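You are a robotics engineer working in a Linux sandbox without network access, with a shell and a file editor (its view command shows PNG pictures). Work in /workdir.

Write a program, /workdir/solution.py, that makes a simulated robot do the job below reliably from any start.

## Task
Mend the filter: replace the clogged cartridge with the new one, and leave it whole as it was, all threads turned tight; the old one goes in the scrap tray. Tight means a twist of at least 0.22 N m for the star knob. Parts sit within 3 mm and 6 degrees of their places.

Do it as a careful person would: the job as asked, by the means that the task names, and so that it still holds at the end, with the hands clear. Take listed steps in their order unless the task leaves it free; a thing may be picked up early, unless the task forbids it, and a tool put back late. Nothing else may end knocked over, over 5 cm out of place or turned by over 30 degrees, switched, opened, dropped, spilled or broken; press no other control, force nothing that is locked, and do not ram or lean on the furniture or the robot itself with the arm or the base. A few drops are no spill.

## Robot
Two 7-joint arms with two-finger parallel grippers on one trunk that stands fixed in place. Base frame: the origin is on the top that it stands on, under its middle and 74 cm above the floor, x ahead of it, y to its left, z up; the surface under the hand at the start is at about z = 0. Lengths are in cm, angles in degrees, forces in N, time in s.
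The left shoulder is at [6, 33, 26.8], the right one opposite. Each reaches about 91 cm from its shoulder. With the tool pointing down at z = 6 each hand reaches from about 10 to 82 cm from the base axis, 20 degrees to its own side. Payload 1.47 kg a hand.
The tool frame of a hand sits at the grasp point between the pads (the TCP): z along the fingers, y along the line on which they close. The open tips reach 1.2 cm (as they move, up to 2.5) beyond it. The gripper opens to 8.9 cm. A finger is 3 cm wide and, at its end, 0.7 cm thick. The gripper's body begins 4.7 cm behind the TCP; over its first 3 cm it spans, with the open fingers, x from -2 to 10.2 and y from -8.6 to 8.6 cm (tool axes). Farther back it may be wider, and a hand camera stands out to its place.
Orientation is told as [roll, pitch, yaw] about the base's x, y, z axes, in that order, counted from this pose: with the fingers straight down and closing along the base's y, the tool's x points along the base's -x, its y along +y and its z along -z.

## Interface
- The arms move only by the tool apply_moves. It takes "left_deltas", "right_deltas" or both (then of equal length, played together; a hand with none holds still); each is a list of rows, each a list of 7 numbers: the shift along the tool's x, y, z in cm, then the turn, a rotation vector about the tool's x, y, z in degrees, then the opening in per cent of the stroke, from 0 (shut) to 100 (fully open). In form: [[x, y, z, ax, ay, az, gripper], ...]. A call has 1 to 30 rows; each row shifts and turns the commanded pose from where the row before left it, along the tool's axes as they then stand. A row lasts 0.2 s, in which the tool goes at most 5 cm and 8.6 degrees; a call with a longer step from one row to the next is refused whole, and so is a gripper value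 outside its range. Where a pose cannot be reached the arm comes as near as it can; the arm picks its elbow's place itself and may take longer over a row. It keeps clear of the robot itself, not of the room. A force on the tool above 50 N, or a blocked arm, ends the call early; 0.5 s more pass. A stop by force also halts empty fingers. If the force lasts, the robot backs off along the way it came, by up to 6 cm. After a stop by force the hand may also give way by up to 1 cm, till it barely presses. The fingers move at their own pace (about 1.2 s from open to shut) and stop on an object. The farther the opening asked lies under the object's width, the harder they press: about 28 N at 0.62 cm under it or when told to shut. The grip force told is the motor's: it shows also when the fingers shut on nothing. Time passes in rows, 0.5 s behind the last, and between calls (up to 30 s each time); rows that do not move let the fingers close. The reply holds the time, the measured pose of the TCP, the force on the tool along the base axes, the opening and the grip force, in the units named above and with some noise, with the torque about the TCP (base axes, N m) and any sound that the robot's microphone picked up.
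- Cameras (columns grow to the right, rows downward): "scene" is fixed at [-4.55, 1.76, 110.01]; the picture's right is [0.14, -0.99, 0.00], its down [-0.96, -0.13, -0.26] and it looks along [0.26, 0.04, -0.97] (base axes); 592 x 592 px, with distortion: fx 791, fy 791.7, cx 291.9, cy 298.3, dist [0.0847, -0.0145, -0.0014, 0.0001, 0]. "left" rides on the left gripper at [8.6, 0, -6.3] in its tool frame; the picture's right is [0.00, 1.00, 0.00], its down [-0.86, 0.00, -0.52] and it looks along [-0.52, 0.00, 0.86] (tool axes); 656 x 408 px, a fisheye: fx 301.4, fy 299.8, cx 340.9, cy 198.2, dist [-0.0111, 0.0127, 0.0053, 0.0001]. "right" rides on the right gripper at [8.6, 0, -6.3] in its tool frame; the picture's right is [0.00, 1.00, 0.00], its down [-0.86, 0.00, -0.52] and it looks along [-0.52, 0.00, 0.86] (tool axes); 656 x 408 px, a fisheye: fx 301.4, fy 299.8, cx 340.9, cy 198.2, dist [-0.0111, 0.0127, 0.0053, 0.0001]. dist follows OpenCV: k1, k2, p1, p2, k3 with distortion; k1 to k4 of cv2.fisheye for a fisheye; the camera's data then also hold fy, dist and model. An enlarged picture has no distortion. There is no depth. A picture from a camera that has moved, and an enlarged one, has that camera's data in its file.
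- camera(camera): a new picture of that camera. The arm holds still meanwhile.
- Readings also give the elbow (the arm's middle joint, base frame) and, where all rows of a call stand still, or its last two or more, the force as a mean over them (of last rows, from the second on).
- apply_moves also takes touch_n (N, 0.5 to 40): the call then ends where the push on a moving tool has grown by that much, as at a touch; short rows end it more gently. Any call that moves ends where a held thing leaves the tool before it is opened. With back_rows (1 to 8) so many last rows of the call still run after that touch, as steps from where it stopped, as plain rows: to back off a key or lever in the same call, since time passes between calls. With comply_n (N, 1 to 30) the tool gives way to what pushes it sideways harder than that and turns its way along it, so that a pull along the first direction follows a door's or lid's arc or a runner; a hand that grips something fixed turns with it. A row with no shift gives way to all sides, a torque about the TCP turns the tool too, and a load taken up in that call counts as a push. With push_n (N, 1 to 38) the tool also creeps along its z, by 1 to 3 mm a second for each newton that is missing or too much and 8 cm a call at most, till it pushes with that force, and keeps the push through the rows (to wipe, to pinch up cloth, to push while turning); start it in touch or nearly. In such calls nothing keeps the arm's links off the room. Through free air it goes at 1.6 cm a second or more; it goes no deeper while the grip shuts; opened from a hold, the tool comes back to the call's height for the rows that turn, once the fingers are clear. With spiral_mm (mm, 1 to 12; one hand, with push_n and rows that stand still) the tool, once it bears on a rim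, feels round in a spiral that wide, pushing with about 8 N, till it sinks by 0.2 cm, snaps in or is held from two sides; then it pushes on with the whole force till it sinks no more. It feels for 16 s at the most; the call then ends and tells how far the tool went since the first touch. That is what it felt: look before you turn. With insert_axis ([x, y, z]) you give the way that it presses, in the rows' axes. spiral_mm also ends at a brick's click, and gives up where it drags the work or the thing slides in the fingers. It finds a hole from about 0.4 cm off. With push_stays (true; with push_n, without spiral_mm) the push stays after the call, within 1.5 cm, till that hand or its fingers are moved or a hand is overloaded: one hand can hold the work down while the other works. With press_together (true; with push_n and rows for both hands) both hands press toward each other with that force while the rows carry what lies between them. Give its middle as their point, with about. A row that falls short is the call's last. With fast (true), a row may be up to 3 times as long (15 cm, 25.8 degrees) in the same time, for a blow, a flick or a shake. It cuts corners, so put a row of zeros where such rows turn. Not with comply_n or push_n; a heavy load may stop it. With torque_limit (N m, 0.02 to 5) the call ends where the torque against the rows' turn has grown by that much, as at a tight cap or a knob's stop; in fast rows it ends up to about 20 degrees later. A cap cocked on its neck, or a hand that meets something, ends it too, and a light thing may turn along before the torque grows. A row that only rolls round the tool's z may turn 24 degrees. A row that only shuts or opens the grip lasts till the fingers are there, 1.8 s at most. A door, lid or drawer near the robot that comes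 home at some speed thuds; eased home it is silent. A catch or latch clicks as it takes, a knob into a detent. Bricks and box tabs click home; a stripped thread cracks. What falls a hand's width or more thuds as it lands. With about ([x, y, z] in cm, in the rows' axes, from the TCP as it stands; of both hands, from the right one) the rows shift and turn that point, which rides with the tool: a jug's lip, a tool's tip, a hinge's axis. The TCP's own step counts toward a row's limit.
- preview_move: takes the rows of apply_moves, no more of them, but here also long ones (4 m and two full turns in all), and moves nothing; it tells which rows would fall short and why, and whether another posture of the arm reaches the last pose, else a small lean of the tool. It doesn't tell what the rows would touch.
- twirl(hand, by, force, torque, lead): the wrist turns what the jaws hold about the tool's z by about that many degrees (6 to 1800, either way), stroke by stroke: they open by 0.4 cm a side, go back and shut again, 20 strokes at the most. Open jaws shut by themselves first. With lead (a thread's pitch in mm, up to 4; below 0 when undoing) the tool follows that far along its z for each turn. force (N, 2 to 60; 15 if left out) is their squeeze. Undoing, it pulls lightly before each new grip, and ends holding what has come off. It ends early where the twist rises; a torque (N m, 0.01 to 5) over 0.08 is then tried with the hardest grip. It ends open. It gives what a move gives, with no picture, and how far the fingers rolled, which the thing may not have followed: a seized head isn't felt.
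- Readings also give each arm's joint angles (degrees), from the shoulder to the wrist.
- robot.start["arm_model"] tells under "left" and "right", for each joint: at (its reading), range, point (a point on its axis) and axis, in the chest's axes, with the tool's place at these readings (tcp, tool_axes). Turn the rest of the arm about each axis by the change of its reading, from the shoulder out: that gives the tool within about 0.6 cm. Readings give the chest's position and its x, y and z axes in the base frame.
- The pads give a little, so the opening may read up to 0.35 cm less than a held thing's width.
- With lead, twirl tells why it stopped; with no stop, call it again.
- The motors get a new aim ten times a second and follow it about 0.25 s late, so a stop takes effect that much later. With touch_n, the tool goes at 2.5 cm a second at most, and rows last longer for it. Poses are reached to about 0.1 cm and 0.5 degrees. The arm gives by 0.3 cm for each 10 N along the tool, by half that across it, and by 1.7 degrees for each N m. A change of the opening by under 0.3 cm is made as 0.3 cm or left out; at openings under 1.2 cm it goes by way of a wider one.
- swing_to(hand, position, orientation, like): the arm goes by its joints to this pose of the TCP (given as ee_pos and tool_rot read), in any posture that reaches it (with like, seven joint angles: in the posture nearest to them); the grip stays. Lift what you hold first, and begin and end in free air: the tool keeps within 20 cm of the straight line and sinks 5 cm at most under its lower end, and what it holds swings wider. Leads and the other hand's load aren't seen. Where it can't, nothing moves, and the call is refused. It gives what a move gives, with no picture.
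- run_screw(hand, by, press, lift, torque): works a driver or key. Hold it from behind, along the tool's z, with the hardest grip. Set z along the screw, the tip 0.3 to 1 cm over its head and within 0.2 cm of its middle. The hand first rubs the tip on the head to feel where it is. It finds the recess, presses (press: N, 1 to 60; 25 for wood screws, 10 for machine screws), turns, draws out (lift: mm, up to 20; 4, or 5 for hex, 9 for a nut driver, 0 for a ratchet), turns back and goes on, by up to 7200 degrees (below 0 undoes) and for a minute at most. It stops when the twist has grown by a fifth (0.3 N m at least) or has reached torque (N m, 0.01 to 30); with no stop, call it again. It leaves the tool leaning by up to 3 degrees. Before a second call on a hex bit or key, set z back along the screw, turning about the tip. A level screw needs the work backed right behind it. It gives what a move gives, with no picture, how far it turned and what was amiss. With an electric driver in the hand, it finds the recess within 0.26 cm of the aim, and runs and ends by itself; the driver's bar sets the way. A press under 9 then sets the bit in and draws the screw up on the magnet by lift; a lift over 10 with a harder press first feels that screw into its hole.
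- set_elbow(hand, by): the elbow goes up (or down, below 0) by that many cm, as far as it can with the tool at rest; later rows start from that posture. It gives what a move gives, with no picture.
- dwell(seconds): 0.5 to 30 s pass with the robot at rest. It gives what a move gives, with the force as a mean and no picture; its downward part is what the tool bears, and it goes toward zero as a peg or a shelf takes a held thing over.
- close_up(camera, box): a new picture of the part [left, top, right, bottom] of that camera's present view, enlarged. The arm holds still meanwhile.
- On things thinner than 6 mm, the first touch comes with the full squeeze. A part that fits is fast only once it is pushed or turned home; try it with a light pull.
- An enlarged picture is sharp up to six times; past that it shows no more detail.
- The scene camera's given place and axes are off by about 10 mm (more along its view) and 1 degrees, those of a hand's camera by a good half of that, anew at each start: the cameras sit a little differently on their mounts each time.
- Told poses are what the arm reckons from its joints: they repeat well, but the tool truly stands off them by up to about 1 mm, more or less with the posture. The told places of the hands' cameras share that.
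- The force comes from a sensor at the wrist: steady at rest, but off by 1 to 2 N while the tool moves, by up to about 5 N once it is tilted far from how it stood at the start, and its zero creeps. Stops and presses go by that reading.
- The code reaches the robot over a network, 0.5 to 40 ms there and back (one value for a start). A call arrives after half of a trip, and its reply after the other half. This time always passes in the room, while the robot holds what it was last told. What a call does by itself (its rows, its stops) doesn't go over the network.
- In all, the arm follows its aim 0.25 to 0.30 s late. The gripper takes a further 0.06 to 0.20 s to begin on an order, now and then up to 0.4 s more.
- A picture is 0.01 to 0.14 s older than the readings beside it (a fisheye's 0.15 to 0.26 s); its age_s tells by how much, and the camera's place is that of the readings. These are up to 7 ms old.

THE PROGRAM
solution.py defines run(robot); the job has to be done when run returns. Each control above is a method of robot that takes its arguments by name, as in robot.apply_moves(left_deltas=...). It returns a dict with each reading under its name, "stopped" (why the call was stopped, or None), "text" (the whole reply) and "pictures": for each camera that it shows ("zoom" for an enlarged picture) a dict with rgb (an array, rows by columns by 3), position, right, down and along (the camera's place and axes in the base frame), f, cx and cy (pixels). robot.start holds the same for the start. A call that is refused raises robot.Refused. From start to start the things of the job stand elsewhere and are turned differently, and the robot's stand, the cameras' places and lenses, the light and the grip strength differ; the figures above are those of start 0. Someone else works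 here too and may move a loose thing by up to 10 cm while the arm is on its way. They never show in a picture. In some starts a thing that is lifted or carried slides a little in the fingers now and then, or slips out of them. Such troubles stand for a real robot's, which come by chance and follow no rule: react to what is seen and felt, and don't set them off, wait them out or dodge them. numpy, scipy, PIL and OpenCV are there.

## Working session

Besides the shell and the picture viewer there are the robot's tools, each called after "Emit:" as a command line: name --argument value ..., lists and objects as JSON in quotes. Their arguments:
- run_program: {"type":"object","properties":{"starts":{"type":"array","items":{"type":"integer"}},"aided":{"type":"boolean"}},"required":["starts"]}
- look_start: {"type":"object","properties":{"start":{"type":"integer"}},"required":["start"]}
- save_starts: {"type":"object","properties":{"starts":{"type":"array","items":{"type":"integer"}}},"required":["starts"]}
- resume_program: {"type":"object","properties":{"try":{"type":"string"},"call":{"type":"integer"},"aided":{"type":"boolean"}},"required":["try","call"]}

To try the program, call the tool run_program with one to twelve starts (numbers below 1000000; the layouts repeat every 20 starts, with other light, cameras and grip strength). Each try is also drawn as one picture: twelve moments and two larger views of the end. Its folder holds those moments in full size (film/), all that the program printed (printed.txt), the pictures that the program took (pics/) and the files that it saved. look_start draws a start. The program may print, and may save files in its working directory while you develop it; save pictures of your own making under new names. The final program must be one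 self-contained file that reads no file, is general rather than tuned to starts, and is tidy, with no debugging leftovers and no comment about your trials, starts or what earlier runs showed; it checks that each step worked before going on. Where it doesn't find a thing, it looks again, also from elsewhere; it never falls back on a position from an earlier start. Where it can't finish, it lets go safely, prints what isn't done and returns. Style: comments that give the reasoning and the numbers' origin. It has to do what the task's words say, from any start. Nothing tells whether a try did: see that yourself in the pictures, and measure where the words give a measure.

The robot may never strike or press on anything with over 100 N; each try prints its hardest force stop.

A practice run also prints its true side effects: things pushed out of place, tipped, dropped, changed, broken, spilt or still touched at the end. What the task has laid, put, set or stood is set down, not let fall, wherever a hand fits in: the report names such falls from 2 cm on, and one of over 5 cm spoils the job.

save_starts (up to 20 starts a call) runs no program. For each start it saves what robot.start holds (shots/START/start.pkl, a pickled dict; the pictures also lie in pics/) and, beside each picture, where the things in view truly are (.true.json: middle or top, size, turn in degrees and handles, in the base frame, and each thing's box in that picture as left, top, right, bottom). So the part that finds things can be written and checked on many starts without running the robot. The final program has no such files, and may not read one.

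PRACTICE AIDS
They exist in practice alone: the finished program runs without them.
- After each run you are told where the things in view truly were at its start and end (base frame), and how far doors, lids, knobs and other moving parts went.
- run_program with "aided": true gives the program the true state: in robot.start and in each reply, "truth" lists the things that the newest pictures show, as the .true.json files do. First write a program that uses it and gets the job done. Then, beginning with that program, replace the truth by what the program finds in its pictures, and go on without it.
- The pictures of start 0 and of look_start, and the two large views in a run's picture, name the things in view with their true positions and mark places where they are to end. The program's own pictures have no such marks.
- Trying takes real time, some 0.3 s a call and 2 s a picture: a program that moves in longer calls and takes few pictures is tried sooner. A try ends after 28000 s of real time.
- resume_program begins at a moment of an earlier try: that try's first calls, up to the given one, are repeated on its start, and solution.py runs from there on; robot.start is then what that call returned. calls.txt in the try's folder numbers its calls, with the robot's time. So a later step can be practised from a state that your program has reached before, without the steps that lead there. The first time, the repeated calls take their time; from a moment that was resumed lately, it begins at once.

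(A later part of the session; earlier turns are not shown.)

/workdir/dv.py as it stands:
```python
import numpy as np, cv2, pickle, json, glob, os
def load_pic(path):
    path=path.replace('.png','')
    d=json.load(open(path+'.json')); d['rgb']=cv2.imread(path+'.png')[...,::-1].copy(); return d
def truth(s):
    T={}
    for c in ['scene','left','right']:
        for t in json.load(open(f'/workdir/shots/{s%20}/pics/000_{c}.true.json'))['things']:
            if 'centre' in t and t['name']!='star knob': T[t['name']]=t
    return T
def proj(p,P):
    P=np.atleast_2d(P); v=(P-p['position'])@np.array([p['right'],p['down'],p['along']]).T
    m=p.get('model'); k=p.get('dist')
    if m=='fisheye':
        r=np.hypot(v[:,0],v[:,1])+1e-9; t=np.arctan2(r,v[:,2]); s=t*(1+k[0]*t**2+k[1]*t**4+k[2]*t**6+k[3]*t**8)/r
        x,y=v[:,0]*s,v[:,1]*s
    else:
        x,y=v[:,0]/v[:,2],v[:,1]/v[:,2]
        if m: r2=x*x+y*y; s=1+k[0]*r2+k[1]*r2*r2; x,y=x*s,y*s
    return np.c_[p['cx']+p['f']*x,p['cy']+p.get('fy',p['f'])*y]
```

```bash
cd /workdir && ls && cat build.sh mkres.py e1.py dev.py
```

```text
build.sh
cal.pkl
cal.py
dev.py
dl.py
dv.py
e1.py
ev
exp1.py
g1.py
g2.py
g3.py
geo.py
lg
lib0.py
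mk.py
mkres.py
mont.py
pics
reach.py
runs
shots
solution.py
src
start0
t1.py
t2.py
t3.py
v
#!/bin/bash
cd /workdir; cat src/*.py > solution.py; [ "$1" = final ] || cat dev.py >> solution.py
python -c "exec(open('solution.py').read().replace('open(\"log.txt\", \"a\")','None'))" && wc -l solution.py
"""mkres.py RUN CALL body.py -> solution.py for a resume: rebuilds the Mender's state."""
import sys,glob,re,base64,pickle,zlib,os
for f in sorted(glob.glob('/workdir/src/*.py')): exec(open(f).read())
from dv import *
run_,call,body=sys.argv[1],int(sys.argv[2]),sys.argv[3]
S=[f for f in glob.glob(f'runs/{run_}/state_*.pkl') if int(f.split('_')[-1][:-4])<=call]
if S: st=pickle.load(open(max(S,key=lambda f:int(f.split('_')[-1][:-4])),'rb'))
else:
    L=open(f'runs/{run_}/log.txt').read().split('\n'); st={'mount':{},'bodies':{},'items':[None]*5,'hand':None}
    pics=sorted(glob.glob(f'runs/{run_}/pics/*.png')); b=Bench()
    for l in L:
        m=re.search(r'p(\d+) +calibrate -> None P\[(.*?)\] tilt 0.0 spin (\S+) \[(.*)\]',l)
        if m:
            side=[p for p in pics[int(m[1]):] if 'zoom' not in p][0].split('_')[-1][:-4]
            st['mount'][side]=np.array(m[4].split(),float); st['bodies'][side]=(eval(m[2]),turned(UP*float(m[3])))
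        m=re.search(r'spot_tray.*True (\[.*\])',l)
        if m: st['tray']=np.array(eval(m[1]))
    for p in [p for p in pics[4:40] if 'zoom' not in p][:9]: b.survey(View(load_pic(p),st['mount'][p.split('_')[-1][:-4]]))
    st['bare'],st['red']=b.bare,b.red
blob=base64.b64encode(zlib.compress(pickle.dumps(st))).decode()
src=''.join(open(f).read() for f in sorted(glob.glob('src/*.py')))+open('dev.py').read()
src+=f'''
import base64,zlib
def _run(robot):
    st=_pk.loads(zlib.decompress(base64.b64decode("{blob}")))
    _S["n"]={call}
    m=Mender(robot); H={{h.side:h for h in m.hands}}
    lens=_pk.loads(zlib.decompress(base64.b64decode(_LENS)))
    for s,h in H.items():
        h.lens,h.lens_tool=lens[s]
        h.lens["rgb"]=np.zeros((408,656,3),np.uint8)
        if s in st["mount"]: h.mount=st["mount"][s]
        if s in st["bodies"]: m.body=m.bodies[h]=Pose(*st["bodies"][s])
    m.bench.bare,m.bench.red,m.tray=st["bare"],st["red"],st["tray"]
    for it,p in zip(m.items,st["items"]): it.pose=p and Pose(*p)
    m.hand=H.get(st["hand"])
    body(m,H,robot)
'''
lens={}
s0=pickle.load(open(f'shots/{int(run_.split("start")[1])%20}/start.pkl','rb'))
if 'lens' in st: lens=st['lens']
else:
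    class R: start=s0
    for s in('left','right'):
        h=Hand(R,s); lens[s]=({k:v for k,v in h.lens.items() if k!='rgb'},h.lens_tool)
src+='_LENS="'+base64.b64encode(zlib.compress(pickle.dumps(lens))).decode()+'"\n'+open(body).read()
open('solution.py','w').write(src)
def curve(m,h,sign,n,tag):
    h.grip(0); o=[]
    for i in range(n):
        h.follow([(h.aim,h.aim_tool@turned([0,0,sign*3]))],still=2)
        o.append((round(wrap(yaw_of(h.tool)-m.filter_yaw())),h.reply['left_ft_torque'][2]))
        if sign>0 and abs(o[-1][1])>0.4: break
    _log(tag,o); h.grip(5)
def body(m,H,robot):
    h=m.hand=H['left']; h.opening=0
    def tw(t):
        tot=0
        for _ in range(6):
            s=h.twirl(1800,t); tot+=h.reply['fingers rolled']
            if s: break
        _log('TOTAL',t,tot,[(x['name'][:8],x['foot_top_z'],x['tilt']) for x in h.reply.get('truth',[]) if 'knob' in x['name'] or 'cover' in x['name']])
    tw(0.05); m.knob_is_home(1)
    m.knobs[-1].pose=Pose([45,33,0]); m.pick(m.knobs[-1]); m.fit_load(-1,THREAD_START,STUD_TOP+1.5); m.load=None
    tw(0.05); m.knob_is_home(-1)
    for e,t in((1,0.15),(-1,0.15),(1,0.35),(-1,0.35),(1,0.35)):
        if not(e==1 and t==0.15) or True: m.straddle_knob(e)
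        tw(t); m.knob_is_home(e)
    for e in(1,-1):
        m.straddle_knob(e); curve(m,h,-1,14,'undo'); h.rise(22)


# ---- development logging (not part of the final program)
import functools, time as _time, traceback, pickle as _pk
_LOG = open("log.txt", "a")
_S = {"d": 0, "t": 0, "n": 0, "truth": None}
def _f(x):
    if isinstance(x, np.ndarray): return str(np.round(x, 2).tolist()) if x.size <= 4 else (f"tool({yaw_of(x):.0f})" if x.shape == (3, 3) else "arr")
    if isinstance(x, Pose): return f"P{np.round(x.foot, 2).tolist()} tilt {min(x.tilt,180-x.tilt):.1f} spin {heading(x.axes[:, 0]):.1f}"
    if isinstance(x, Item): return x.name.split()[1]
    if isinstance(x, Kind): return x.colour
    if isinstance(x, Hand): return x.side
    if isinstance(x, (float, np.floating)): return f"{x:.2f}"
    if isinstance(x, (list, tuple)): return "(" + ", ".join(map(_f, x[:4])) + ")"
    if isinstance(x, (View,)) or callable(x): return "."
    return str(x)[:150]
def _log(*a): _LOG.write(f"{_S['t']:6.1f} #{_S['n']:<3d} p{_S.get('p',2):<3d} " + " " * _S["d"] + " ".join(map(str, a)) + "\n"); _LOG.flush()
def _wrap(f, name, skip, enter=True):
    @functools.wraps(f)
    def g(*a, **k):
        s = name + "(" + ", ".join([_f(x) for x in a[skip:]] + [f"{n}={_f(v)}" for n, v in k.items()]) + ")"
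        if enter: _log(s)
        _S["d"] += 1
        try: r = f(*a, **k)
        except BaseException as e:
            _S["d"] -= 1; _log("!!", name, type(e).__name__, e); raise
        _S["d"] -= 1
        extra = ""
        if name == "check_load": extra = "held " + _f(a[0].held) + f" lean {a[0].upright_lean():.1f} gap {a[0].hand.gap}"
        if name == "calibrate": extra = _f(a[0].body) + " " + str(a[0].hand.mount.round(2))
        if name == "spot_tray": extra = _f(a[0].tray)
        if name in ("feel_down", "twirl", "swing"): extra = _f(a[0].position) + f" gap {a[0].gap} rolled {a[0].reply.get('fingers rolled','')}"
        if r is not None or extra or not enter: _log(name if enter else s, "->", _f(r), extra)
        return r
    return g
for _c, _ns, _e in ((Worker, "park search search_tray pick lower stand set_aside let_go", True), (Worker, "check_load spot_tray", False),
                (Mender, "calibrate survey unscrew take_cover_off scrap_old put_in_tray fit_load fit_part seat_new put_cover_on screw_knob_on check_knobs", True),
                (Mender, "well_held knob_is_home", False), (Hand, "swing twirl feel_down", False)):
    for _n in _ns.split():
        if hasattr(_c, _n): setattr(_c, _n, _wrap(getattr(_c, _n), _n, 1, _e))
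for _n in ("fit_standing", "fit_held"):
    globals()[_n] = _wrap(globals()[_n], _n, 1 if _n == "fit_standing" else 9, False)
def _dump(m):
    P = lambda p: p and (p.foot, p.axes)
    _pk.dump(dict(mount={h.side: h.mount for h in m.hands}, bodies={h.side: P(b) for h, b in m.bodies.items()}, bare=m.bench.bare, red=m.bench.red,
                  tray=m.tray, items=[P(i.pose) for i in m.items], hand=m.hand and m.hand.side,
                  lens={h.side: ({k: v for k, v in h.lens.items() if k != "rgb"}, h.lens_tool) for h in m.hands}), open(f"state_{_S['n']}.pkl", "wb"))
def _dumping(f):
    def g(self, *a, **k):
        _dump(self); return f(self, *a, **k)
    return g
for _n in ("search", "pick", "unscrew", "fit_load"): setattr(Mender, _n, _dumping(getattr(Mender, _n)))
class _Robot:
    def __init__(s, r): s.r = r; s.start = r.start; s.Refused = r.Refused
    def __getattr__(s, n):
        def g(**k):
            _S["n"] += 1
            r = getattr(s.r, n)(**k); _S["t"] = r.get("time", _S["t"])
            if n in ("camera", "close_up"): _S["p"] = _S.get("p", 2) + 1
            if n == "set_elbow": _log("elbow", r[k["hand"] + "_joint angles"])
            st = r.get("stopped")
            if st and "as much as was asked" not in st and n != "twirl": _log("STOP", n, st[:300])
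            for l in r["text"].split("\n"):
                if any(w in l for w in ("sound", "heard", "thud", "click", "crack")) : _log("SOUND", l[:200])
            return r
        return g
_run = run
def run(robot):
    global print
    _p = print
    def print(*a): _log("PRINT", *a); _p(*a)
    try: _run(_Robot(robot))
    except Exception:
        _log(traceback.format_exc()); raise
    _log("END cpu", _time.process_time())
```

```bash
cd /workdir && cat src/00_head.py src/10_view.py src/20_shape.py src/30_parts.py
```

```text
from contextlib import suppress
from dataclasses import dataclass, replace
from functools import cached_property
from itertools import product

import cv2
import numpy as np
from scipy.optimize import least_squares
from scipy.spatial.transform import Rotation

STROKE = 8.88
NEAREST, FARTHEST = 18.5, 68.0
STUD = 6.2
WORK_AREA = (35, 0)
STUD_TOP = 12.5
COVER_SEAT, CARTRIDGE_SEAT, KNOB_SEAT, THREAD_START, FILTER_TOP = 2.4, 3.0, 10.5, 11.2, 13.5
PITCH = 1.25
TIGHT = 0.35
TRAY_FLOOR, TRAY_RIM = 0.4, 3.0
TALL = 27.0
SURVEY, CARRY, HOVER = 34.0, 23.0, 7.5
SPARE = 2.4
BRISK, GENTLE = 0.5, 0.2

# --------------------------------------------------------------------------
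# Poses and pictures
# --------------------------------------------------------------------------

UP = np.array([0.0, 0.0, 1.0])
FINGERS_DOWN = np.diag([-1.0, 1.0, -1.0])  # the tool's axes at roll, pitch, yaw = 0


class Trouble(Exception):
    """A step failed in a way that trying again will not put right."""


class Slipped(Exception):
    """What the hand held has left it."""


def wrap(angle, period=360.0):
    return (angle + period / 2) % period - period / 2


def heading(vector):
    return np.degrees(np.arctan2(vector[1], vector[0]))


def direction(angle):
    return np.array([np.cos(np.radians(angle)), np.sin(np.radians(angle)), 0.0])


def unit(vector):
    return vector / np.linalg.norm(vector, axis=-1, keepdims=True)


def at_height(point, z):
    return np.array([point[0], point[1], z], float)


def apart(a, b):
    """The level distance between places."""
    return np.linalg.norm(np.asarray(a)[..., :2] - np.asarray(b)[..., :2], axis=-1)


def turned(rotation_vector):
    return Rotation.from_rotvec(rotation_vector, degrees=True).as_matrix()


def turn_of(matrix):
    return Rotation.from_matrix(matrix).as_rotvec(degrees=True)


def tool_down(yaw, lean=0.0):
    """Fingers down, the camera on the side away from yaw; lean raises the camera."""
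    return turned(UP * yaw) @ FINGERS_DOWN @ turned([0, lean, 0])


def yaw_of(tool):
    """The yaw of a tool, from its closing line, which stays level when it leans."""
    return wrap(heading(tool[:, 1]) - 90)


class View:
    """A picture with its camera. mount corrects the camera's told place (cm) and
    turn (degrees), both in the camera's own axes."""

    def __init__(self, picture, mount=np.zeros(6)):
        told = np.array([picture["right"], picture["down"], picture["along"]], float)
        self.picture = picture
        self.rgb = picture["rgb"]
        self.position = np.array(picture["position"]) + mount[:3] @ told
        self.axes = turned(mount[3:]) @ told

    def project(self, points):
        """Base-frame points (..., 3) to pixels (..., 2); far outside if behind."""
        lens = self.picture
        x, y, z = np.moveaxis((points - self.position) @ self.axes.T, -1, 0)
        if lens.get("model") == "fisheye":
            r = np.hypot(x, y) + 1e-9
            angle = np.arctan2(r, z)
            scale = angle * np.polyval([*lens["dist"][::-1], 1], angle ** 2) / r
            hidden = angle > 1.05  # the fisheye's image circle ends near 62 degrees
        else:
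            scale = 1 / np.maximum(z, 1e-3)
            r2 = (x * x + y * y) * scale ** 2
            hidden = r2 > 9
            if "dist" in lens:
                hidden = r2 > 1  # beyond the picture, where the polynomial folds back
                scale = scale * (1 + lens["dist"][0] * r2 + lens["dist"][1] * r2 ** 2)
        pixels = np.stack([lens["cx"] + lens["f"] * x * scale,
                           lens["cy"] + lens.get("fy", lens["f"]) * y * scale], -1)
        return np.where(hidden[..., None], -1e4, pixels)

    def shows(self, pixels, margin=2):
        rows, columns = self.rgb.shape[:2]
        return ((pixels >= margin) & (pixels <= np.array([columns, rows]) - 1 - margin)).all(-1)

    def from_above(self, image, plan, z):
        """The image as it would look from straight above if all of it lay at height z."""
        return sample(image, self.project(plan.points(z)))

    @cached_property
    def colours(self):
        """Masks by hue and saturation. Whatever the light, the bench top stays near hue
        190 and saturation 0.5, the cover near hue 222 and the tray near hue 0."""
        smooth = cv2.GaussianBlur(self.rgb, (0, 0), 0.8).astype(np.float32) / 255
        hue, saturation, value = cv2.split(cv2.cvtColor(smooth, cv2.COLOR_RGB2HSV))
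        bench = (hue > 165) & (hue < 206) & (saturation > 0.32) & (value > 0.12)
        level = np.median(value[bench]) if bench.any() else 0.5
        masks = {
            "bench": bench & (value > 0.4 * level),
            "blue": (hue > 210) & (hue < 245) & (saturation > 0.45) & (value > 0.3 * level),
            "red": (np.abs(wrap(hue)) < 15) & (saturation > 0.35) & (value > 0.3 * level),
            "tan": (hue > 22) & (hue < 55) & (saturation > 0.25) & (value > 0.5 * level),
            "pale": (saturation < 0.27) & (value > 0.85 * level),
            "dark": (saturation < 0.33) & (value < 0.8 * level) | (value < 0.25 * level),
        }
        return {name: mask.astype(np.float32) for name, mask in masks.items()}


def sample(image, pixels):
    """The image at a 2-D array of pixels, interpolated; 0 outside."""
    pixels = pixels.astype(np.float32)
    return cv2.remap(image, pixels[..., 0], pixels[..., 1], cv2.INTER_LINEAR)


class Plan:
    """A square of the bench as a grid: x runs along the columns, y along the rows."""

    def __init__(self, centre, half, cell):
        self.cell = cell
        self.corner = np.array(centre[:2], float) - half
        steps = np.arange(round(2 * half / cell) + 1)
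        self.places = self.place(np.dstack(np.meshgrid(steps, steps)))

    def points(self, z):
        return np.dstack([self.places, np.full(self.places.shape[:2], z)])

    def place(self, cells):
        return self.corner + np.asarray(cells) * self.cell

    def cells(self, places):
        return (np.asarray(places)[..., :2] - self.corner) / self.cell


# --------------------------------------------------------------------------
# Measuring a part: its edges are laid on those in a picture
# --------------------------------------------------------------------------

class Pose:
    """Where a part is: the middle of its foot, and its axes (z through its top)."""

    def __init__(self, foot, axes=np.eye(3)):
        self.foot, self.axes = np.array(foot, float), axes

    def __call__(self, points):
        return self.foot + np.asarray(points) @ self.axes.T

    @property
    def tilt(self):
        return np.degrees(np.arccos(np.clip(self.axes[2, 2], -1, 1)))

    def moved(self, step, frame, pivot):
        """Shifted by step[:3] and turned by step[3:6] about a point of its own, both along
        the axes of frame, and spun by step[6] about its own axis."""
        axes = turned(frame @ step[3:6]) @ self.axes @ turned(UP * step[6])
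        return Pose(self(pivot) + frame @ step[:3] - axes @ pivot, axes)

    def seen_from(self, position, axes):
        return Pose((self.foot - position) @ axes, axes.T @ self.axes)

    def carried_by(self, position, axes):
        return Pose(position + axes @ self.foot, axes @ self.axes)


def edge(outline, z, *seen_from):
    """Edge points along a closed, anticlockwise outline at a height, as rows of point,
    tangent and the one or two sides from which the edge shows."""
    points = np.c_[outline, np.full(len(outline), z)]
    tangents = unit(np.roll(points, -1, 0) - np.roll(points, 1, 0))
    outward, upward = np.cross(tangents, UP), np.broadcast_to(UP, points.shape)
    sides = {"outside": outward, "inside": -outward, "above": upward, "below": -upward}
    return np.stack([points, tangents, sides[seen_from[0]], sides[seen_from[-1]]], 1)


def ring(radius, count, x=0.0, lobe=0.0):
    """A circle, or with lobe a star of six lobes."""
    angles = np.linspace(0, 2 * np.pi, count, endpoint=False)
    radii = radius + lobe * np.cos(6 * angles)
    return np.c_[x + radii * np.cos(angles), radii * np.sin(angles)]


def oblong(half_length, half_width):
    along, across = np.linspace(-half_length, half_length, 50), np.linspace(-half_width, half_width, 10)
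    half = np.r_[np.c_[along, np.full(50, -half_width)], np.c_[np.full(8, half_length), across[1:-1]]]
    return np.r_[half, -half]


class Shape:
    """A part's edges, the discs (height, radius) of it that hide edges behind them, and
    the turn about its axis after which it looks the same again (0 for a round part)."""

    def __init__(self, edges, discs, period=0):
        self.edges, self.discs, self.period = np.concatenate(edges), discs, period

    def outline(self, view, pose):
        """Pixels and normals of the edges at a pose, and which of them can be seen."""
        points, tangents, side, other_side = np.moveaxis(self.edges, 1, 0)
        sight = (view.position - pose.foot) @ pose.axes - points
        seen = np.maximum((sight * side).sum(1), (sight * other_side).sum(1)) > 0
        for z, radius in self.discs:
            share = (z - points[:, 2]) / sight[:, 2]
            through = np.hypot(*(points + share[:, None] * sight)[:, :2].T) < radius
            seen &= ~(through & (share > 1e-3) & (share < 1))
        pixels = view.project(pose(points))
        along = view.project(pose(points + 0.01 * tangents)) - pixels + 1e-9
        return pixels, unit(along[:, ::-1] * [1, -1]), seen & view.shows(pixels)


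class EdgeFit:
    """Finds the pose at which a shape's edges lie on those of a picture. Poses are
    steps from a guess, as Pose.moved takes them."""

    def __init__(self, view, shape, guess, pivot, frame=np.eye(3)):
        self.view, self.shape = view, shape
        self.pose_at = lambda step: guess.moved(step, frame, pivot)
        # The logarithm makes an edge on the black knob count like one on the white cap.
        self.image = np.log(view.rgb.astype(np.float32) + 25)
        ends = view.project(guess(pivot) + np.outer([0, 0.1], view.axes[0]))
        self.scale = 10 * np.linalg.norm(ends[1] - ends[0])  # pixels to the cm at the part

    def slopes(self, blur):
        """How the three colours change per cm across and down the blurred picture."""
        smooth = cv2.GaussianBlur(self.image, (0, 0), max(0.8, blur * self.scale))
        return [cv2.Sobel(smooth, cv2.CV_32F, *order, scale=self.scale / 8) for order in ((1, 0), (0, 1))]

    @staticmethod
    def strength(slopes, pixels, normals):
        across, down = (sample(slope, pixels) for slope in slopes)
        return np.linalg.norm(across * normals[..., :1] + down * normals[..., 1:], axis=-1)

    def search(self, start, ranges, slopes):
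        """The steps of a grid round start, best first; ranges maps an index of the step to
        the values that it takes."""
        steps = np.tile(start, (np.prod([len(values) for values in ranges.values()]), 1))
        steps[:, list(ranges)] += list(product(*ranges.values()))
        scores = []
        for step in steps:
            pixels, normals, seen = self.shape.outline(self.view, self.pose_at(step))
            strength = self.strength(slopes, pixels[None], normals[None])[0]
            scores.append((np.tanh(strength / 1.5) * seen).sum() / max(seen.sum(), 30))
        return steps[np.argsort(scores)[::-1]]

    def refine(self, step, leeway, slopes):
        """Draw each edge point to the nearest strong edge, in an ever narrower band.
        leeway is how far each part of the step may be expected to go; 0 holds it."""
        step, free = step.copy(), np.flatnonzero(leeway)
        for band in (0.25, 0.15, 0.1, 0.06, 0.06):
            pixels, normals, seen = self.shape.outline(self.view, self.pose_at(step))
            if seen.sum() < 20:
                return 0.0, step
            points, pixels, normals = self.shape.edges[seen, 0], pixels[seen], normals[seen]
            offsets = np.linspace(-band, band, 41)
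            lines = pixels[:, None] + self.scale * offsets[:, None] * normals[:, None]
            strength = self.strength(slopes, lines, normals[:, None])
            peak = (strength * np.exp(-(offsets / band) ** 2)).argmax(1)
            rows = np.arange(len(peak))
            found, weight = lines[rows, peak], np.tanh(strength[rows, peak] / 2.5)

            def gaps(values):
                step[free] = values
                shift = self.view.project(self.pose_at(step)(points)) - found
                return (shift * normals).sum(1) / self.scale

            # Edges are good to about 0.2 mm; those farther off belong to something else.
            step[free] = least_squares(
                lambda values: np.r_[gaps(values) * weight / 0.02, values / leeway[free]],
                step[free], loss="soft_l1", x_scale=leeway[free], max_nfev=8).x
        return float((weight * np.exp(-(gaps(step[free]) / 0.04) ** 2)).mean()), step

    def best(self, ranges, leeway):
        """The best pose, and the share of its edges that the picture bears out."""
        coarse, fine = self.slopes(0.07), self.slopes(0.02)
        spins, leeway = {6: spread(self.shape.period / 2, 3)}, np.r_[leeway, self.shape.period]
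        fits = [self.refine(self.search(step, spins, coarse)[0], leeway, fine)
                for step in [np.zeros(7), *self.search(np.zeros(7), ranges, coarse)[:8]]]
        score, step = max(fits, key=lambda fit: fit[0])
        return self.pose_at(step), score


def spread(reach, step):
    count = int(np.ceil(reach / step))
    return np.arange(-count, count + 1) * step


# --------------------------------------------------------------------------
# The parts, and how they are found in a picture
# --------------------------------------------------------------------------

@dataclass(frozen=True)
class Kind:
    """A kind of part. Heights count from its foot."""
    shape: Shape
    colour: str         # the mask in which its round top shows
    top: tuple          # that top's height and radius
    height: float
    reach: float        # how far it stands out from its axis
    hold: float         # the height of the TCP when it is gripped
    width: float        # the opening when it is gripped
    sure: float         # the share of its edges that a picture must bear out

    def box(self, pose, margin):
        """The corners of a box that holds the part with some room to spare."""
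        across = self.top[1] + margin
        return pose(list(product((-self.reach - margin, self.reach + margin), (-across, across),
                                 (-margin, self.height + margin))))


def cover_edges():
    """Only the outline against the background, and the holes: blue on blue shows poorly."""
    disc, bar = ring(3.7, 60), oblong(7.4, 1.2)
    return [edge(disc, 7.95, "inside")[np.abs(disc[:, 1]) > 1.5],
            edge(disc, 7.3, "outside")[np.abs(disc[:, 1]) > 1.5],
            edge(bar, 8.0, "inside")[np.abs(bar[:, 0]) > 3.8],
            edge(bar, 7.45, "outside")[np.abs(bar[:, 0]) > 3.8],
            *(edge(ring(0.55, 16, x), 8.1, "above") for x in (-STUD, STUD))]


STAR = ring(1.586, 60, lobe=0.193)
KNOB = Kind(Shape([edge(STAR, 3.0, "above"), edge(STAR, 1.68, "outside", "below"),
                   edge(ring(0.42, 36), 3.0, "above"), edge(ring(0.925, 36), 0, "outside", "below")],
                  discs=[(1.68, 1.5), (3.0, 1.38)], period=60),
            "dark", top=(3.0, 1.5), height=3.0, reach=1.8, hold=2.8, width=3.4, sure=0.66)
COVER = Kind(Shape(cover_edges(), discs=[(8.0, 3.6), (10.5, 1.3)], period=180),
             "blue", top=(8.1, 3.7), height=10.5, reach=7.4, hold=10.8, width=2.5, sure=0.36)
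CAPS = Shape([edge(ring(2.5, 60), 6.3, "above", "outside"),
              *(edge(ring(2.5, 60), z, "outside") for z in (5.68, 0.7)),
              edge(ring(2.5, 60), 0, "outside", "below")], discs=[(5.9, 2.4)])
NEW = Kind(CAPS, "pale", top=(6.4, 2.5), height=6.4, reach=2.5, hold=5.5, width=4.9, sure=0.6)
OLD = replace(NEW, colour="tan")


def disc(radius, cell):
    """A round window for filters on a plan."""
    steps = spread(radius, cell)
    return (np.hypot(*np.meshgrid(steps, steps)) <= radius).astype(np.float32)


def sightings(view, kind, z):
    """Places where a part of this kind may be standing on height z, likeliest first: its
    colour fills a disc the size of its top and little of a ring round that, and there is
    bench near by."""
    plan = Plan(WORK_AREA, 60, 0.4)
    height, radius = kind.top
    mask = view.from_above(view.colours[kind.colour], plan, z + height)
    core, inner, outer = (disc(share * radius, plan.cell) for share in (0.85, 1.2, 1.6))
    score = (cv2.filter2D(mask, -1, core) / core.sum()
             - (cv2.filter2D(mask, -1, outer) - cv2.filter2D(mask, -1, inner))
             / (outer.sum() - inner.sum()))
    bench = cv2.blur(view.from_above(view.colours["bench"], plan, z + height), (51, 51))
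    peaks = (score == cv2.dilate(score, inner.astype(np.uint8))) & (score > 0.45) & (bench > 0.1)
    return [at_height(plan.place(peak[::-1]), z)
            for peak in sorted(np.argwhere(peaks), key=lambda peak: -score[tuple(peak)])]


def fit_standing(view, kind, guess, reach, rise=0.1):
    """The pose of a part that stands within reach of a guess, and about rise of its height."""
    fit = EdgeFit(view, kind.shape, guess, pivot=UP * kind.top[0])
    return fit.best({0: spread(reach, 0.15), 1: spread(reach, 0.15)}, [3, 3, rise, 0, 0, 0])


def fit_held(view, kind, guess, tool):
    """The pose of a part between the pads, where it can only slide along the tool's x and z
    and swing about its y."""
    fit = EdgeFit(view, kind.shape, guess, pivot=UP * kind.top[0], frame=tool)
    return fit.best({0: spread(0.6, 0.2), 2: np.arange(-0.4, 2.5, 0.2), 4: spread(18, 6)},
                    [1, 0.2, 2, 0.3, 15, 0])
```

```bash
cd /workdir && cat src/35_bench.py src/40_hand.py
```

```text
# --------------------------------------------------------------------------
# The bench: where there is room, and where the tray is
# --------------------------------------------------------------------------

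def hand_outline():
    """Points of the underside of the open hand, in the tool's axes: the finger tips, their
    knuckles, the gripper's body and the camera."""
    blocks = [(-1.5, 1.5, 4.5, 2.0), (-1.5, 1.5, 7.5, -2.5), (-2, 10.2, 8.6, -4.7), (10, 13, 3, -6)]
    return np.array([(x, y, z) for near, far, side, z in blocks
                     for x in np.linspace(near, far, 6) for y in np.linspace(-side, side, 9)])


class Bench:
    """What the hands' pictures have shown of the bench top."""

    def __init__(self):
        self.plan = Plan(WORK_AREA, 60, 1.0)
        self.bare = np.zeros(self.plan.places.shape[:2], bool)
        self.red = self.bare.copy()

    def survey(self, view):
        """Specks of the right colour, as on the leaflet, do not count."""
        for seen, colour, z in ((self.bare, "bench", 0), (self.red, "red", TRAY_RIM / 2)):
            share = view.from_above(view.colours[colour], self.plan, z)
            seen |= cv2.morphologyEx(share, cv2.MORPH_OPEN, np.ones((5, 5))) > 0.9

    def heights(self, body, items):
        """How high things may stand on each cell, given the filter's body and the items.
        What has never been seen bare is taken for tall, unless it is a small patch."""
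        along, across = np.moveaxis((self.plan.places - body.foot[:2]) @ body.axes[:2, :2], -1, 0)
        on_filter = (np.abs(along) < 12) & (np.abs(across) < 7)
        unseen = cv2.morphologyEx((~self.bare).astype(np.uint8), cv2.MORPH_OPEN, np.ones((3, 3)))
        tall = cv2.morphologyEx((unseen & ~on_filter & ~self.red).astype(np.uint8), cv2.MORPH_OPEN,
                                disc(6, self.plan.cell).astype(np.uint8))
        # A tall thing's patch takes in the bench that it hides, so its border counts as lower.
        slope = np.minimum(NEW.height + 3 * self.room(tall == 0), TALL)
        heights = np.select([on_filter, tall > 0, self.red, unseen > 0],
                            [FILTER_TOP, slope, TRAY_RIM, NEW.height], 0).astype(np.float32)
        for item in items:
            under = apart(self.plan.places, item.pose.foot) < item.kind.reach + 1
            heights[under] = np.maximum(heights[under], item.pose.foot[2] + item.kind.height)
        return heights

    def under(self, heights, points):
        return sample(heights, self.plan.cells(points)[None])[0]

    def crowding(self, heights, position, tool):
        """How deep the hand at this pose dips into things, on average, in cm."""
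        points = position + hand_outline() @ tool.T
        return np.maximum(self.under(heights, points) - points[:, 2], 0).mean()

    def tallest(self, heights, start, end, radius):
        """The greatest height within a radius of the straight way."""
        grown = cv2.dilate(heights, disc(radius, self.plan.cell).astype(np.uint8))
        return self.under(grown, np.linspace(start, end, 40)).max()

    def room(self, taken):
        """For each cell, how far it is to the nearest that is taken."""
        return self.plan.cell * cv2.distanceTransform((~taken).astype(np.uint8), cv2.DIST_L2, 5)

    def tray_room(self, view):
        """For each cell, how far it lies inside the tray as this picture shows it. The tray
        is the one large red thing; its hull bridges what the fingers hide."""
        red = view.from_above(view.colours["red"], self.plan, TRAY_RIM / 2) > 0.5
        patches, _ = cv2.findContours(red.astype(np.uint8), cv2.RETR_EXTERNAL, cv2.CHAIN_APPROX_SIMPLE)
        inside = np.zeros(red.shape, np.uint8)
        if patches:
            cv2.fillConvexPoly(inside, cv2.convexHull(max(patches, key=cv2.contourArea)), 1)
        return self.room(inside == 0) - self.plan.cell / 2


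# --------------------------------------------------------------------------
# One arm with its gripper and camera
# --------------------------------------------------------------------------

class Hand:
    """Moves an arm by absolute poses, and takes pictures with its camera."""

    def __init__(self, robot, side):
        self.robot, self.side = robot, side
        self.model = {key: np.array(value) for key, value in robot.start["arm_model"][side].items()}
        self.chest = np.array(robot.start["chest position"])
        self.shoulder = self.chest + self.model["point"][0]
        self.sense = np.sign(self.model["axis"][0][2])  # which way the first joint counts
        self.load_width = None  # the opening on what it holds
        self.read(robot.start, trust=1)
        self.opening = min(100.0, 100 * self.gap / STROKE)
        self.mount = np.zeros(6)
        self.lens = robot.start["pictures"][side]
        self.lens_tool = self.position, self.tool

    def read(self, reply, trust):
        """Take in a reply. Rows start from the commanded pose, which is never told and
        lies up to 1 mm off the measured one; so it is tracked here, and drawn toward
        the measured pose by the share trust."""
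        self.reply = reply
        self.position = np.array(reply[self.side + "_ee_pos"], float)
        turn = Rotation.from_euler("xyz", reply[self.side + "_tool_rot"], degrees=True)
        self.tool = turn.as_matrix() @ FINGERS_DOWN
        self.gap = reply[self.side + "_finger_gap"]
        self.joints = np.array(reply[self.side + "_joint angles"])
        if trust == 1:
            self.aim, self.aim_tool = self.position, self.tool
        else:
            self.aim = self.aim + trust * (self.position - self.aim)
            self.aim_tool = self.aim_tool @ turned(trust * turn_of(self.aim_tool.T @ self.tool))
        if self.load_width and self.gap < self.load_width - 0.8:
            self.load_width = None
            raise Slipped
        return reply["stopped"]

    # Where the arm can go

    def forward(self, joints):
        """The TCP and the tool's axes at these joint angles."""
        model = self.model
        rotation, shift = np.eye(3), self.chest
        for step, point in zip(turned(unit(model["axis"]) * (joints - model["at"])[:, None]),
                               model["point"]):
            shift, rotation = shift + rotation @ (point - step @ point), rotation @ step
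        return shift + rotation @ model["tcp"], rotation @ model["tool_axes"].T

    def posture(self, position, tool):
        """Joint angles for a pose with the elbow up, which keeps the links off the bench
        and the mast; None where there are none."""
        def miss(joints):
            reached, axes = self.forward(joints)
            return np.r_[reached - position, turn_of(axes.T @ tool), 0.01 * joints[2]]

        low, high = self.model["range"].T + [[1], [-1]]
        guess = [self.sense * self.bearing(position), 0, 0, 120, 0, 60,
                 -self.sense * self.twist(position, yaw_of(tool))]
        fit = least_squares(miss, np.clip(guess, low + 1, high - 1), bounds=(low, high), max_nfev=40)
        return fit.x if np.abs(fit.fun[:6]).max() < 0.1 else None

    def bearing(self, position):
        return heading(position[:2] - self.shoulder[:2])

    def twist(self, position, yaw):
        """How far the last joint stands from its middle, where the camera is on the side
        away from the shoulder."""
        return wrap(yaw - self.bearing(position) - 180)

    def yaw_for(self, position, twist):
        return wrap(self.bearing(position) + 180 + twist)

    def ease(self, position):
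        """How far a place lies inside the ring that the fingers reach pointing down."""
        radius = apart(position, self.shoulder)
        return np.minimum(radius - NEAREST, FARTHEST - radius)

    # Moving

    def follow(self, poses, still=0, **options):
        """Play one row for each pose; tells why it was stopped, if it was."""
        poses = poses + poses[-1:] * still
        for first in range(0, len(poses), 30):
            rows = []
            for position, tool in poses[first:first + 30]:
                shift = (position - self.aim) @ self.aim_tool
                rows.append([*shift.tolist(), *turn_of(self.aim_tool.T @ tool).tolist(), self.opening])
                self.aim, self.aim_tool = position, tool
            reply = self.robot.apply_moves(**{self.side + "_deltas": rows}, **options)
            lost = reply["stopped"] or np.linalg.norm(reply[self.side + "_ee_pos"] - self.aim) > 0.3
            self.read(reply, trust=1 if lost or "push_n" in options else 0.3)
            if lost:
                break
        return self.reply["stopped"]

    def move(self, position, tool=None, step=2.0, **options):
        """Go in a straight line, by step cm a row at the most."""
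        tool = self.aim_tool if tool is None else tool
        shift, turn = position - self.aim, turn_of(self.aim_tool.T @ tool)
        rows = int(max(np.linalg.norm(shift) / step, np.linalg.norm(turn) / 8)) + 1
        return self.follow([(self.aim + share * shift, self.aim_tool @ turned(share * turn))
                            for share in np.arange(1, rows + 1) / rows], **options)

    def settle(self, position, tool):
        """Go to a pose and correct for the joints' play, to 0.4 mm where it can."""
        for _ in range(4):
            self.move(position, tool, step=1.0, still=1)
            if apart(self.position, position) < 0.04:
                break

    def feel_down(self, z, step):
        """Go straight down to a height, or till something is touched; tells if it was.
        The force reading wavers by 2 N in a move, so a touch is taken at 3.5 N."""
        return bool(self.move(at_height(self.aim, z), step=step, touch_n=3.5))

    def rise(self, z):
        if self.position[2] < z - 0.3:
            self.move(at_height(self.aim, z))

    def travel(self, position, tool, over):
        """Go up to the height over, across, and end at the pose's yaw and lean above its
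        place. The last joint turns the way that does not pass its end, and the way
        bends round the shoulder where it would come too near."""
        self.rise(over)
        start, end = self.aim, at_height(position, max(over, position[2]))
        wound = -self.sense * self.joints[6]
        twists = (wound + wrap(self.twist(start, yaw_of(self.aim_tool)) - wound),
                  self.twist(end, yaw_of(tool)))
        leans = [turn_of(tool_down(yaw_of(axes)).T @ axes) for axes in (self.aim_tool, tool)]
        nearest = min(apart(start, self.shoulder), apart(end, self.shoulder), NEAREST + 6)
        way = []
        for share in np.linspace(0, 1, 201):
            place = start + share * (end - start)
            place = place + direction(self.bearing(place)) * max(0, nearest - apart(place, self.shoulder))
            yaw = self.yaw_for(place, twists[0] + share * (twists[1] - twists[0]))
            way.append((place, tool_down(yaw) @ turned(leans[0] + share * (leans[1] - leans[0]))))
        # Rows of about 2.5 cm or 6 degrees, shorter at both ends so that nothing is jerked.
        cost = np.cumsum([0] + [max(np.linalg.norm(b[0] - a[0]) / 2.5,
                                    np.linalg.norm(turn_of(a[1].T @ b[1])) / 5)
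                                for a, b in zip(way, way[1:])])
        rows = int(cost[-1]) + 2
        shares = np.arange(1, rows + 1) / rows
        shares = shares - 0.3 * np.sin(2 * np.pi * shares) / (2 * np.pi)
        picks = np.minimum(np.searchsorted(cost, shares * cost[-1]), 200)
        self.follow([way[index] for index in picks[:-1]] + [(end, tool)])
        if self.is_at(end, tool) and abs(self.joints[2]) > 20:  # rows let the elbow sag sideways
            self.read(self.robot.set_elbow(hand=self.side, by=20), trust=0.3)
        if not self.is_at(end, tool) or np.abs(self.joints[[2, 4]]).max() > 60:
            self.swing(end, tool)

    def swing(self, position, tool):
        """Go by the joints into the elbow-up posture."""
        joints = self.posture(position, tool)
        orientation = Rotation.from_matrix(tool @ FINGERS_DOWN).as_euler("xyz", degrees=True)
        try:
            reply = self.robot.swing_to(hand=self.side, position=position.tolist(),
                                        orientation=orientation.tolist(),
                                        like=(self.joints if joints is None else joints).tolist())
        except self.robot.Refused as refusal:
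            raise Trouble(f"the {self.side} arm cannot get to {position.round()}: {refusal}")
        self.read(reply, trust=1)
        if not self.is_at(position, tool):
            raise Trouble(f"the {self.side} arm was stopped on its way to {position.round()}")
        self.aim, self.aim_tool = position, tool

    def is_at(self, position, tool):
        return (np.linalg.norm(self.position - position) < 0.5
                and np.linalg.norm(turn_of(self.tool.T @ tool)) < 2)

    def grip(self, gap):
        """Open to a gap in cm, or shut with 0, and wait till the fingers are there."""
        self.opening = min(100.0, 100 * gap / STROKE)
        self.follow([(self.aim, self.aim_tool)])
        self.follow([(self.aim, self.aim_tool)])

    def twirl(self, by, torque):
        """Turn a knob along its thread; tells why it stopped, if it did."""
        self.load_width = None
        stopped = self.read(self.robot.twirl(hand=self.side, by=by, lead=float(np.sign(by)) * PITCH,
                                             force=30, torque=torque), trust=1)
        self.opening = 0.0 if self.reply[self.side + "_grasp_force"] > 5 else 100 * self.gap / STROKE
        return stopped or ""

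    # Looking

    def rest(self):
        """A picture is up to 0.26 s old, and has to be of the pose that is told with it."""
        self.read(self.robot.dwell(seconds=0.5), trust=0)

    def look(self):
        self.rest()
        return View(self.robot.camera(camera=self.side)["pictures"][self.side], self.mount)

    def look_closely(self, points):
        """An enlarged picture that holds these base-frame points."""
        self.rest()
        position, tool = self.lens_tool
        as_at_first = position + (points - self.position) @ self.tool @ tool.T
        pixels = View(self.lens, self.mount).project(as_at_first)
        rows, columns = self.lens["rgb"].shape[:2]
        low = np.clip(pixels.min(0), 0, [columns - 60, rows - 60])
        high = np.clip(pixels.max(0), low + 59, [columns - 1, rows - 1])
        box = [int(value) for value in (*low, *high)]
        return View(self.robot.close_up(camera=self.side, box=box)["pictures"]["zoom"], self.mount)
```

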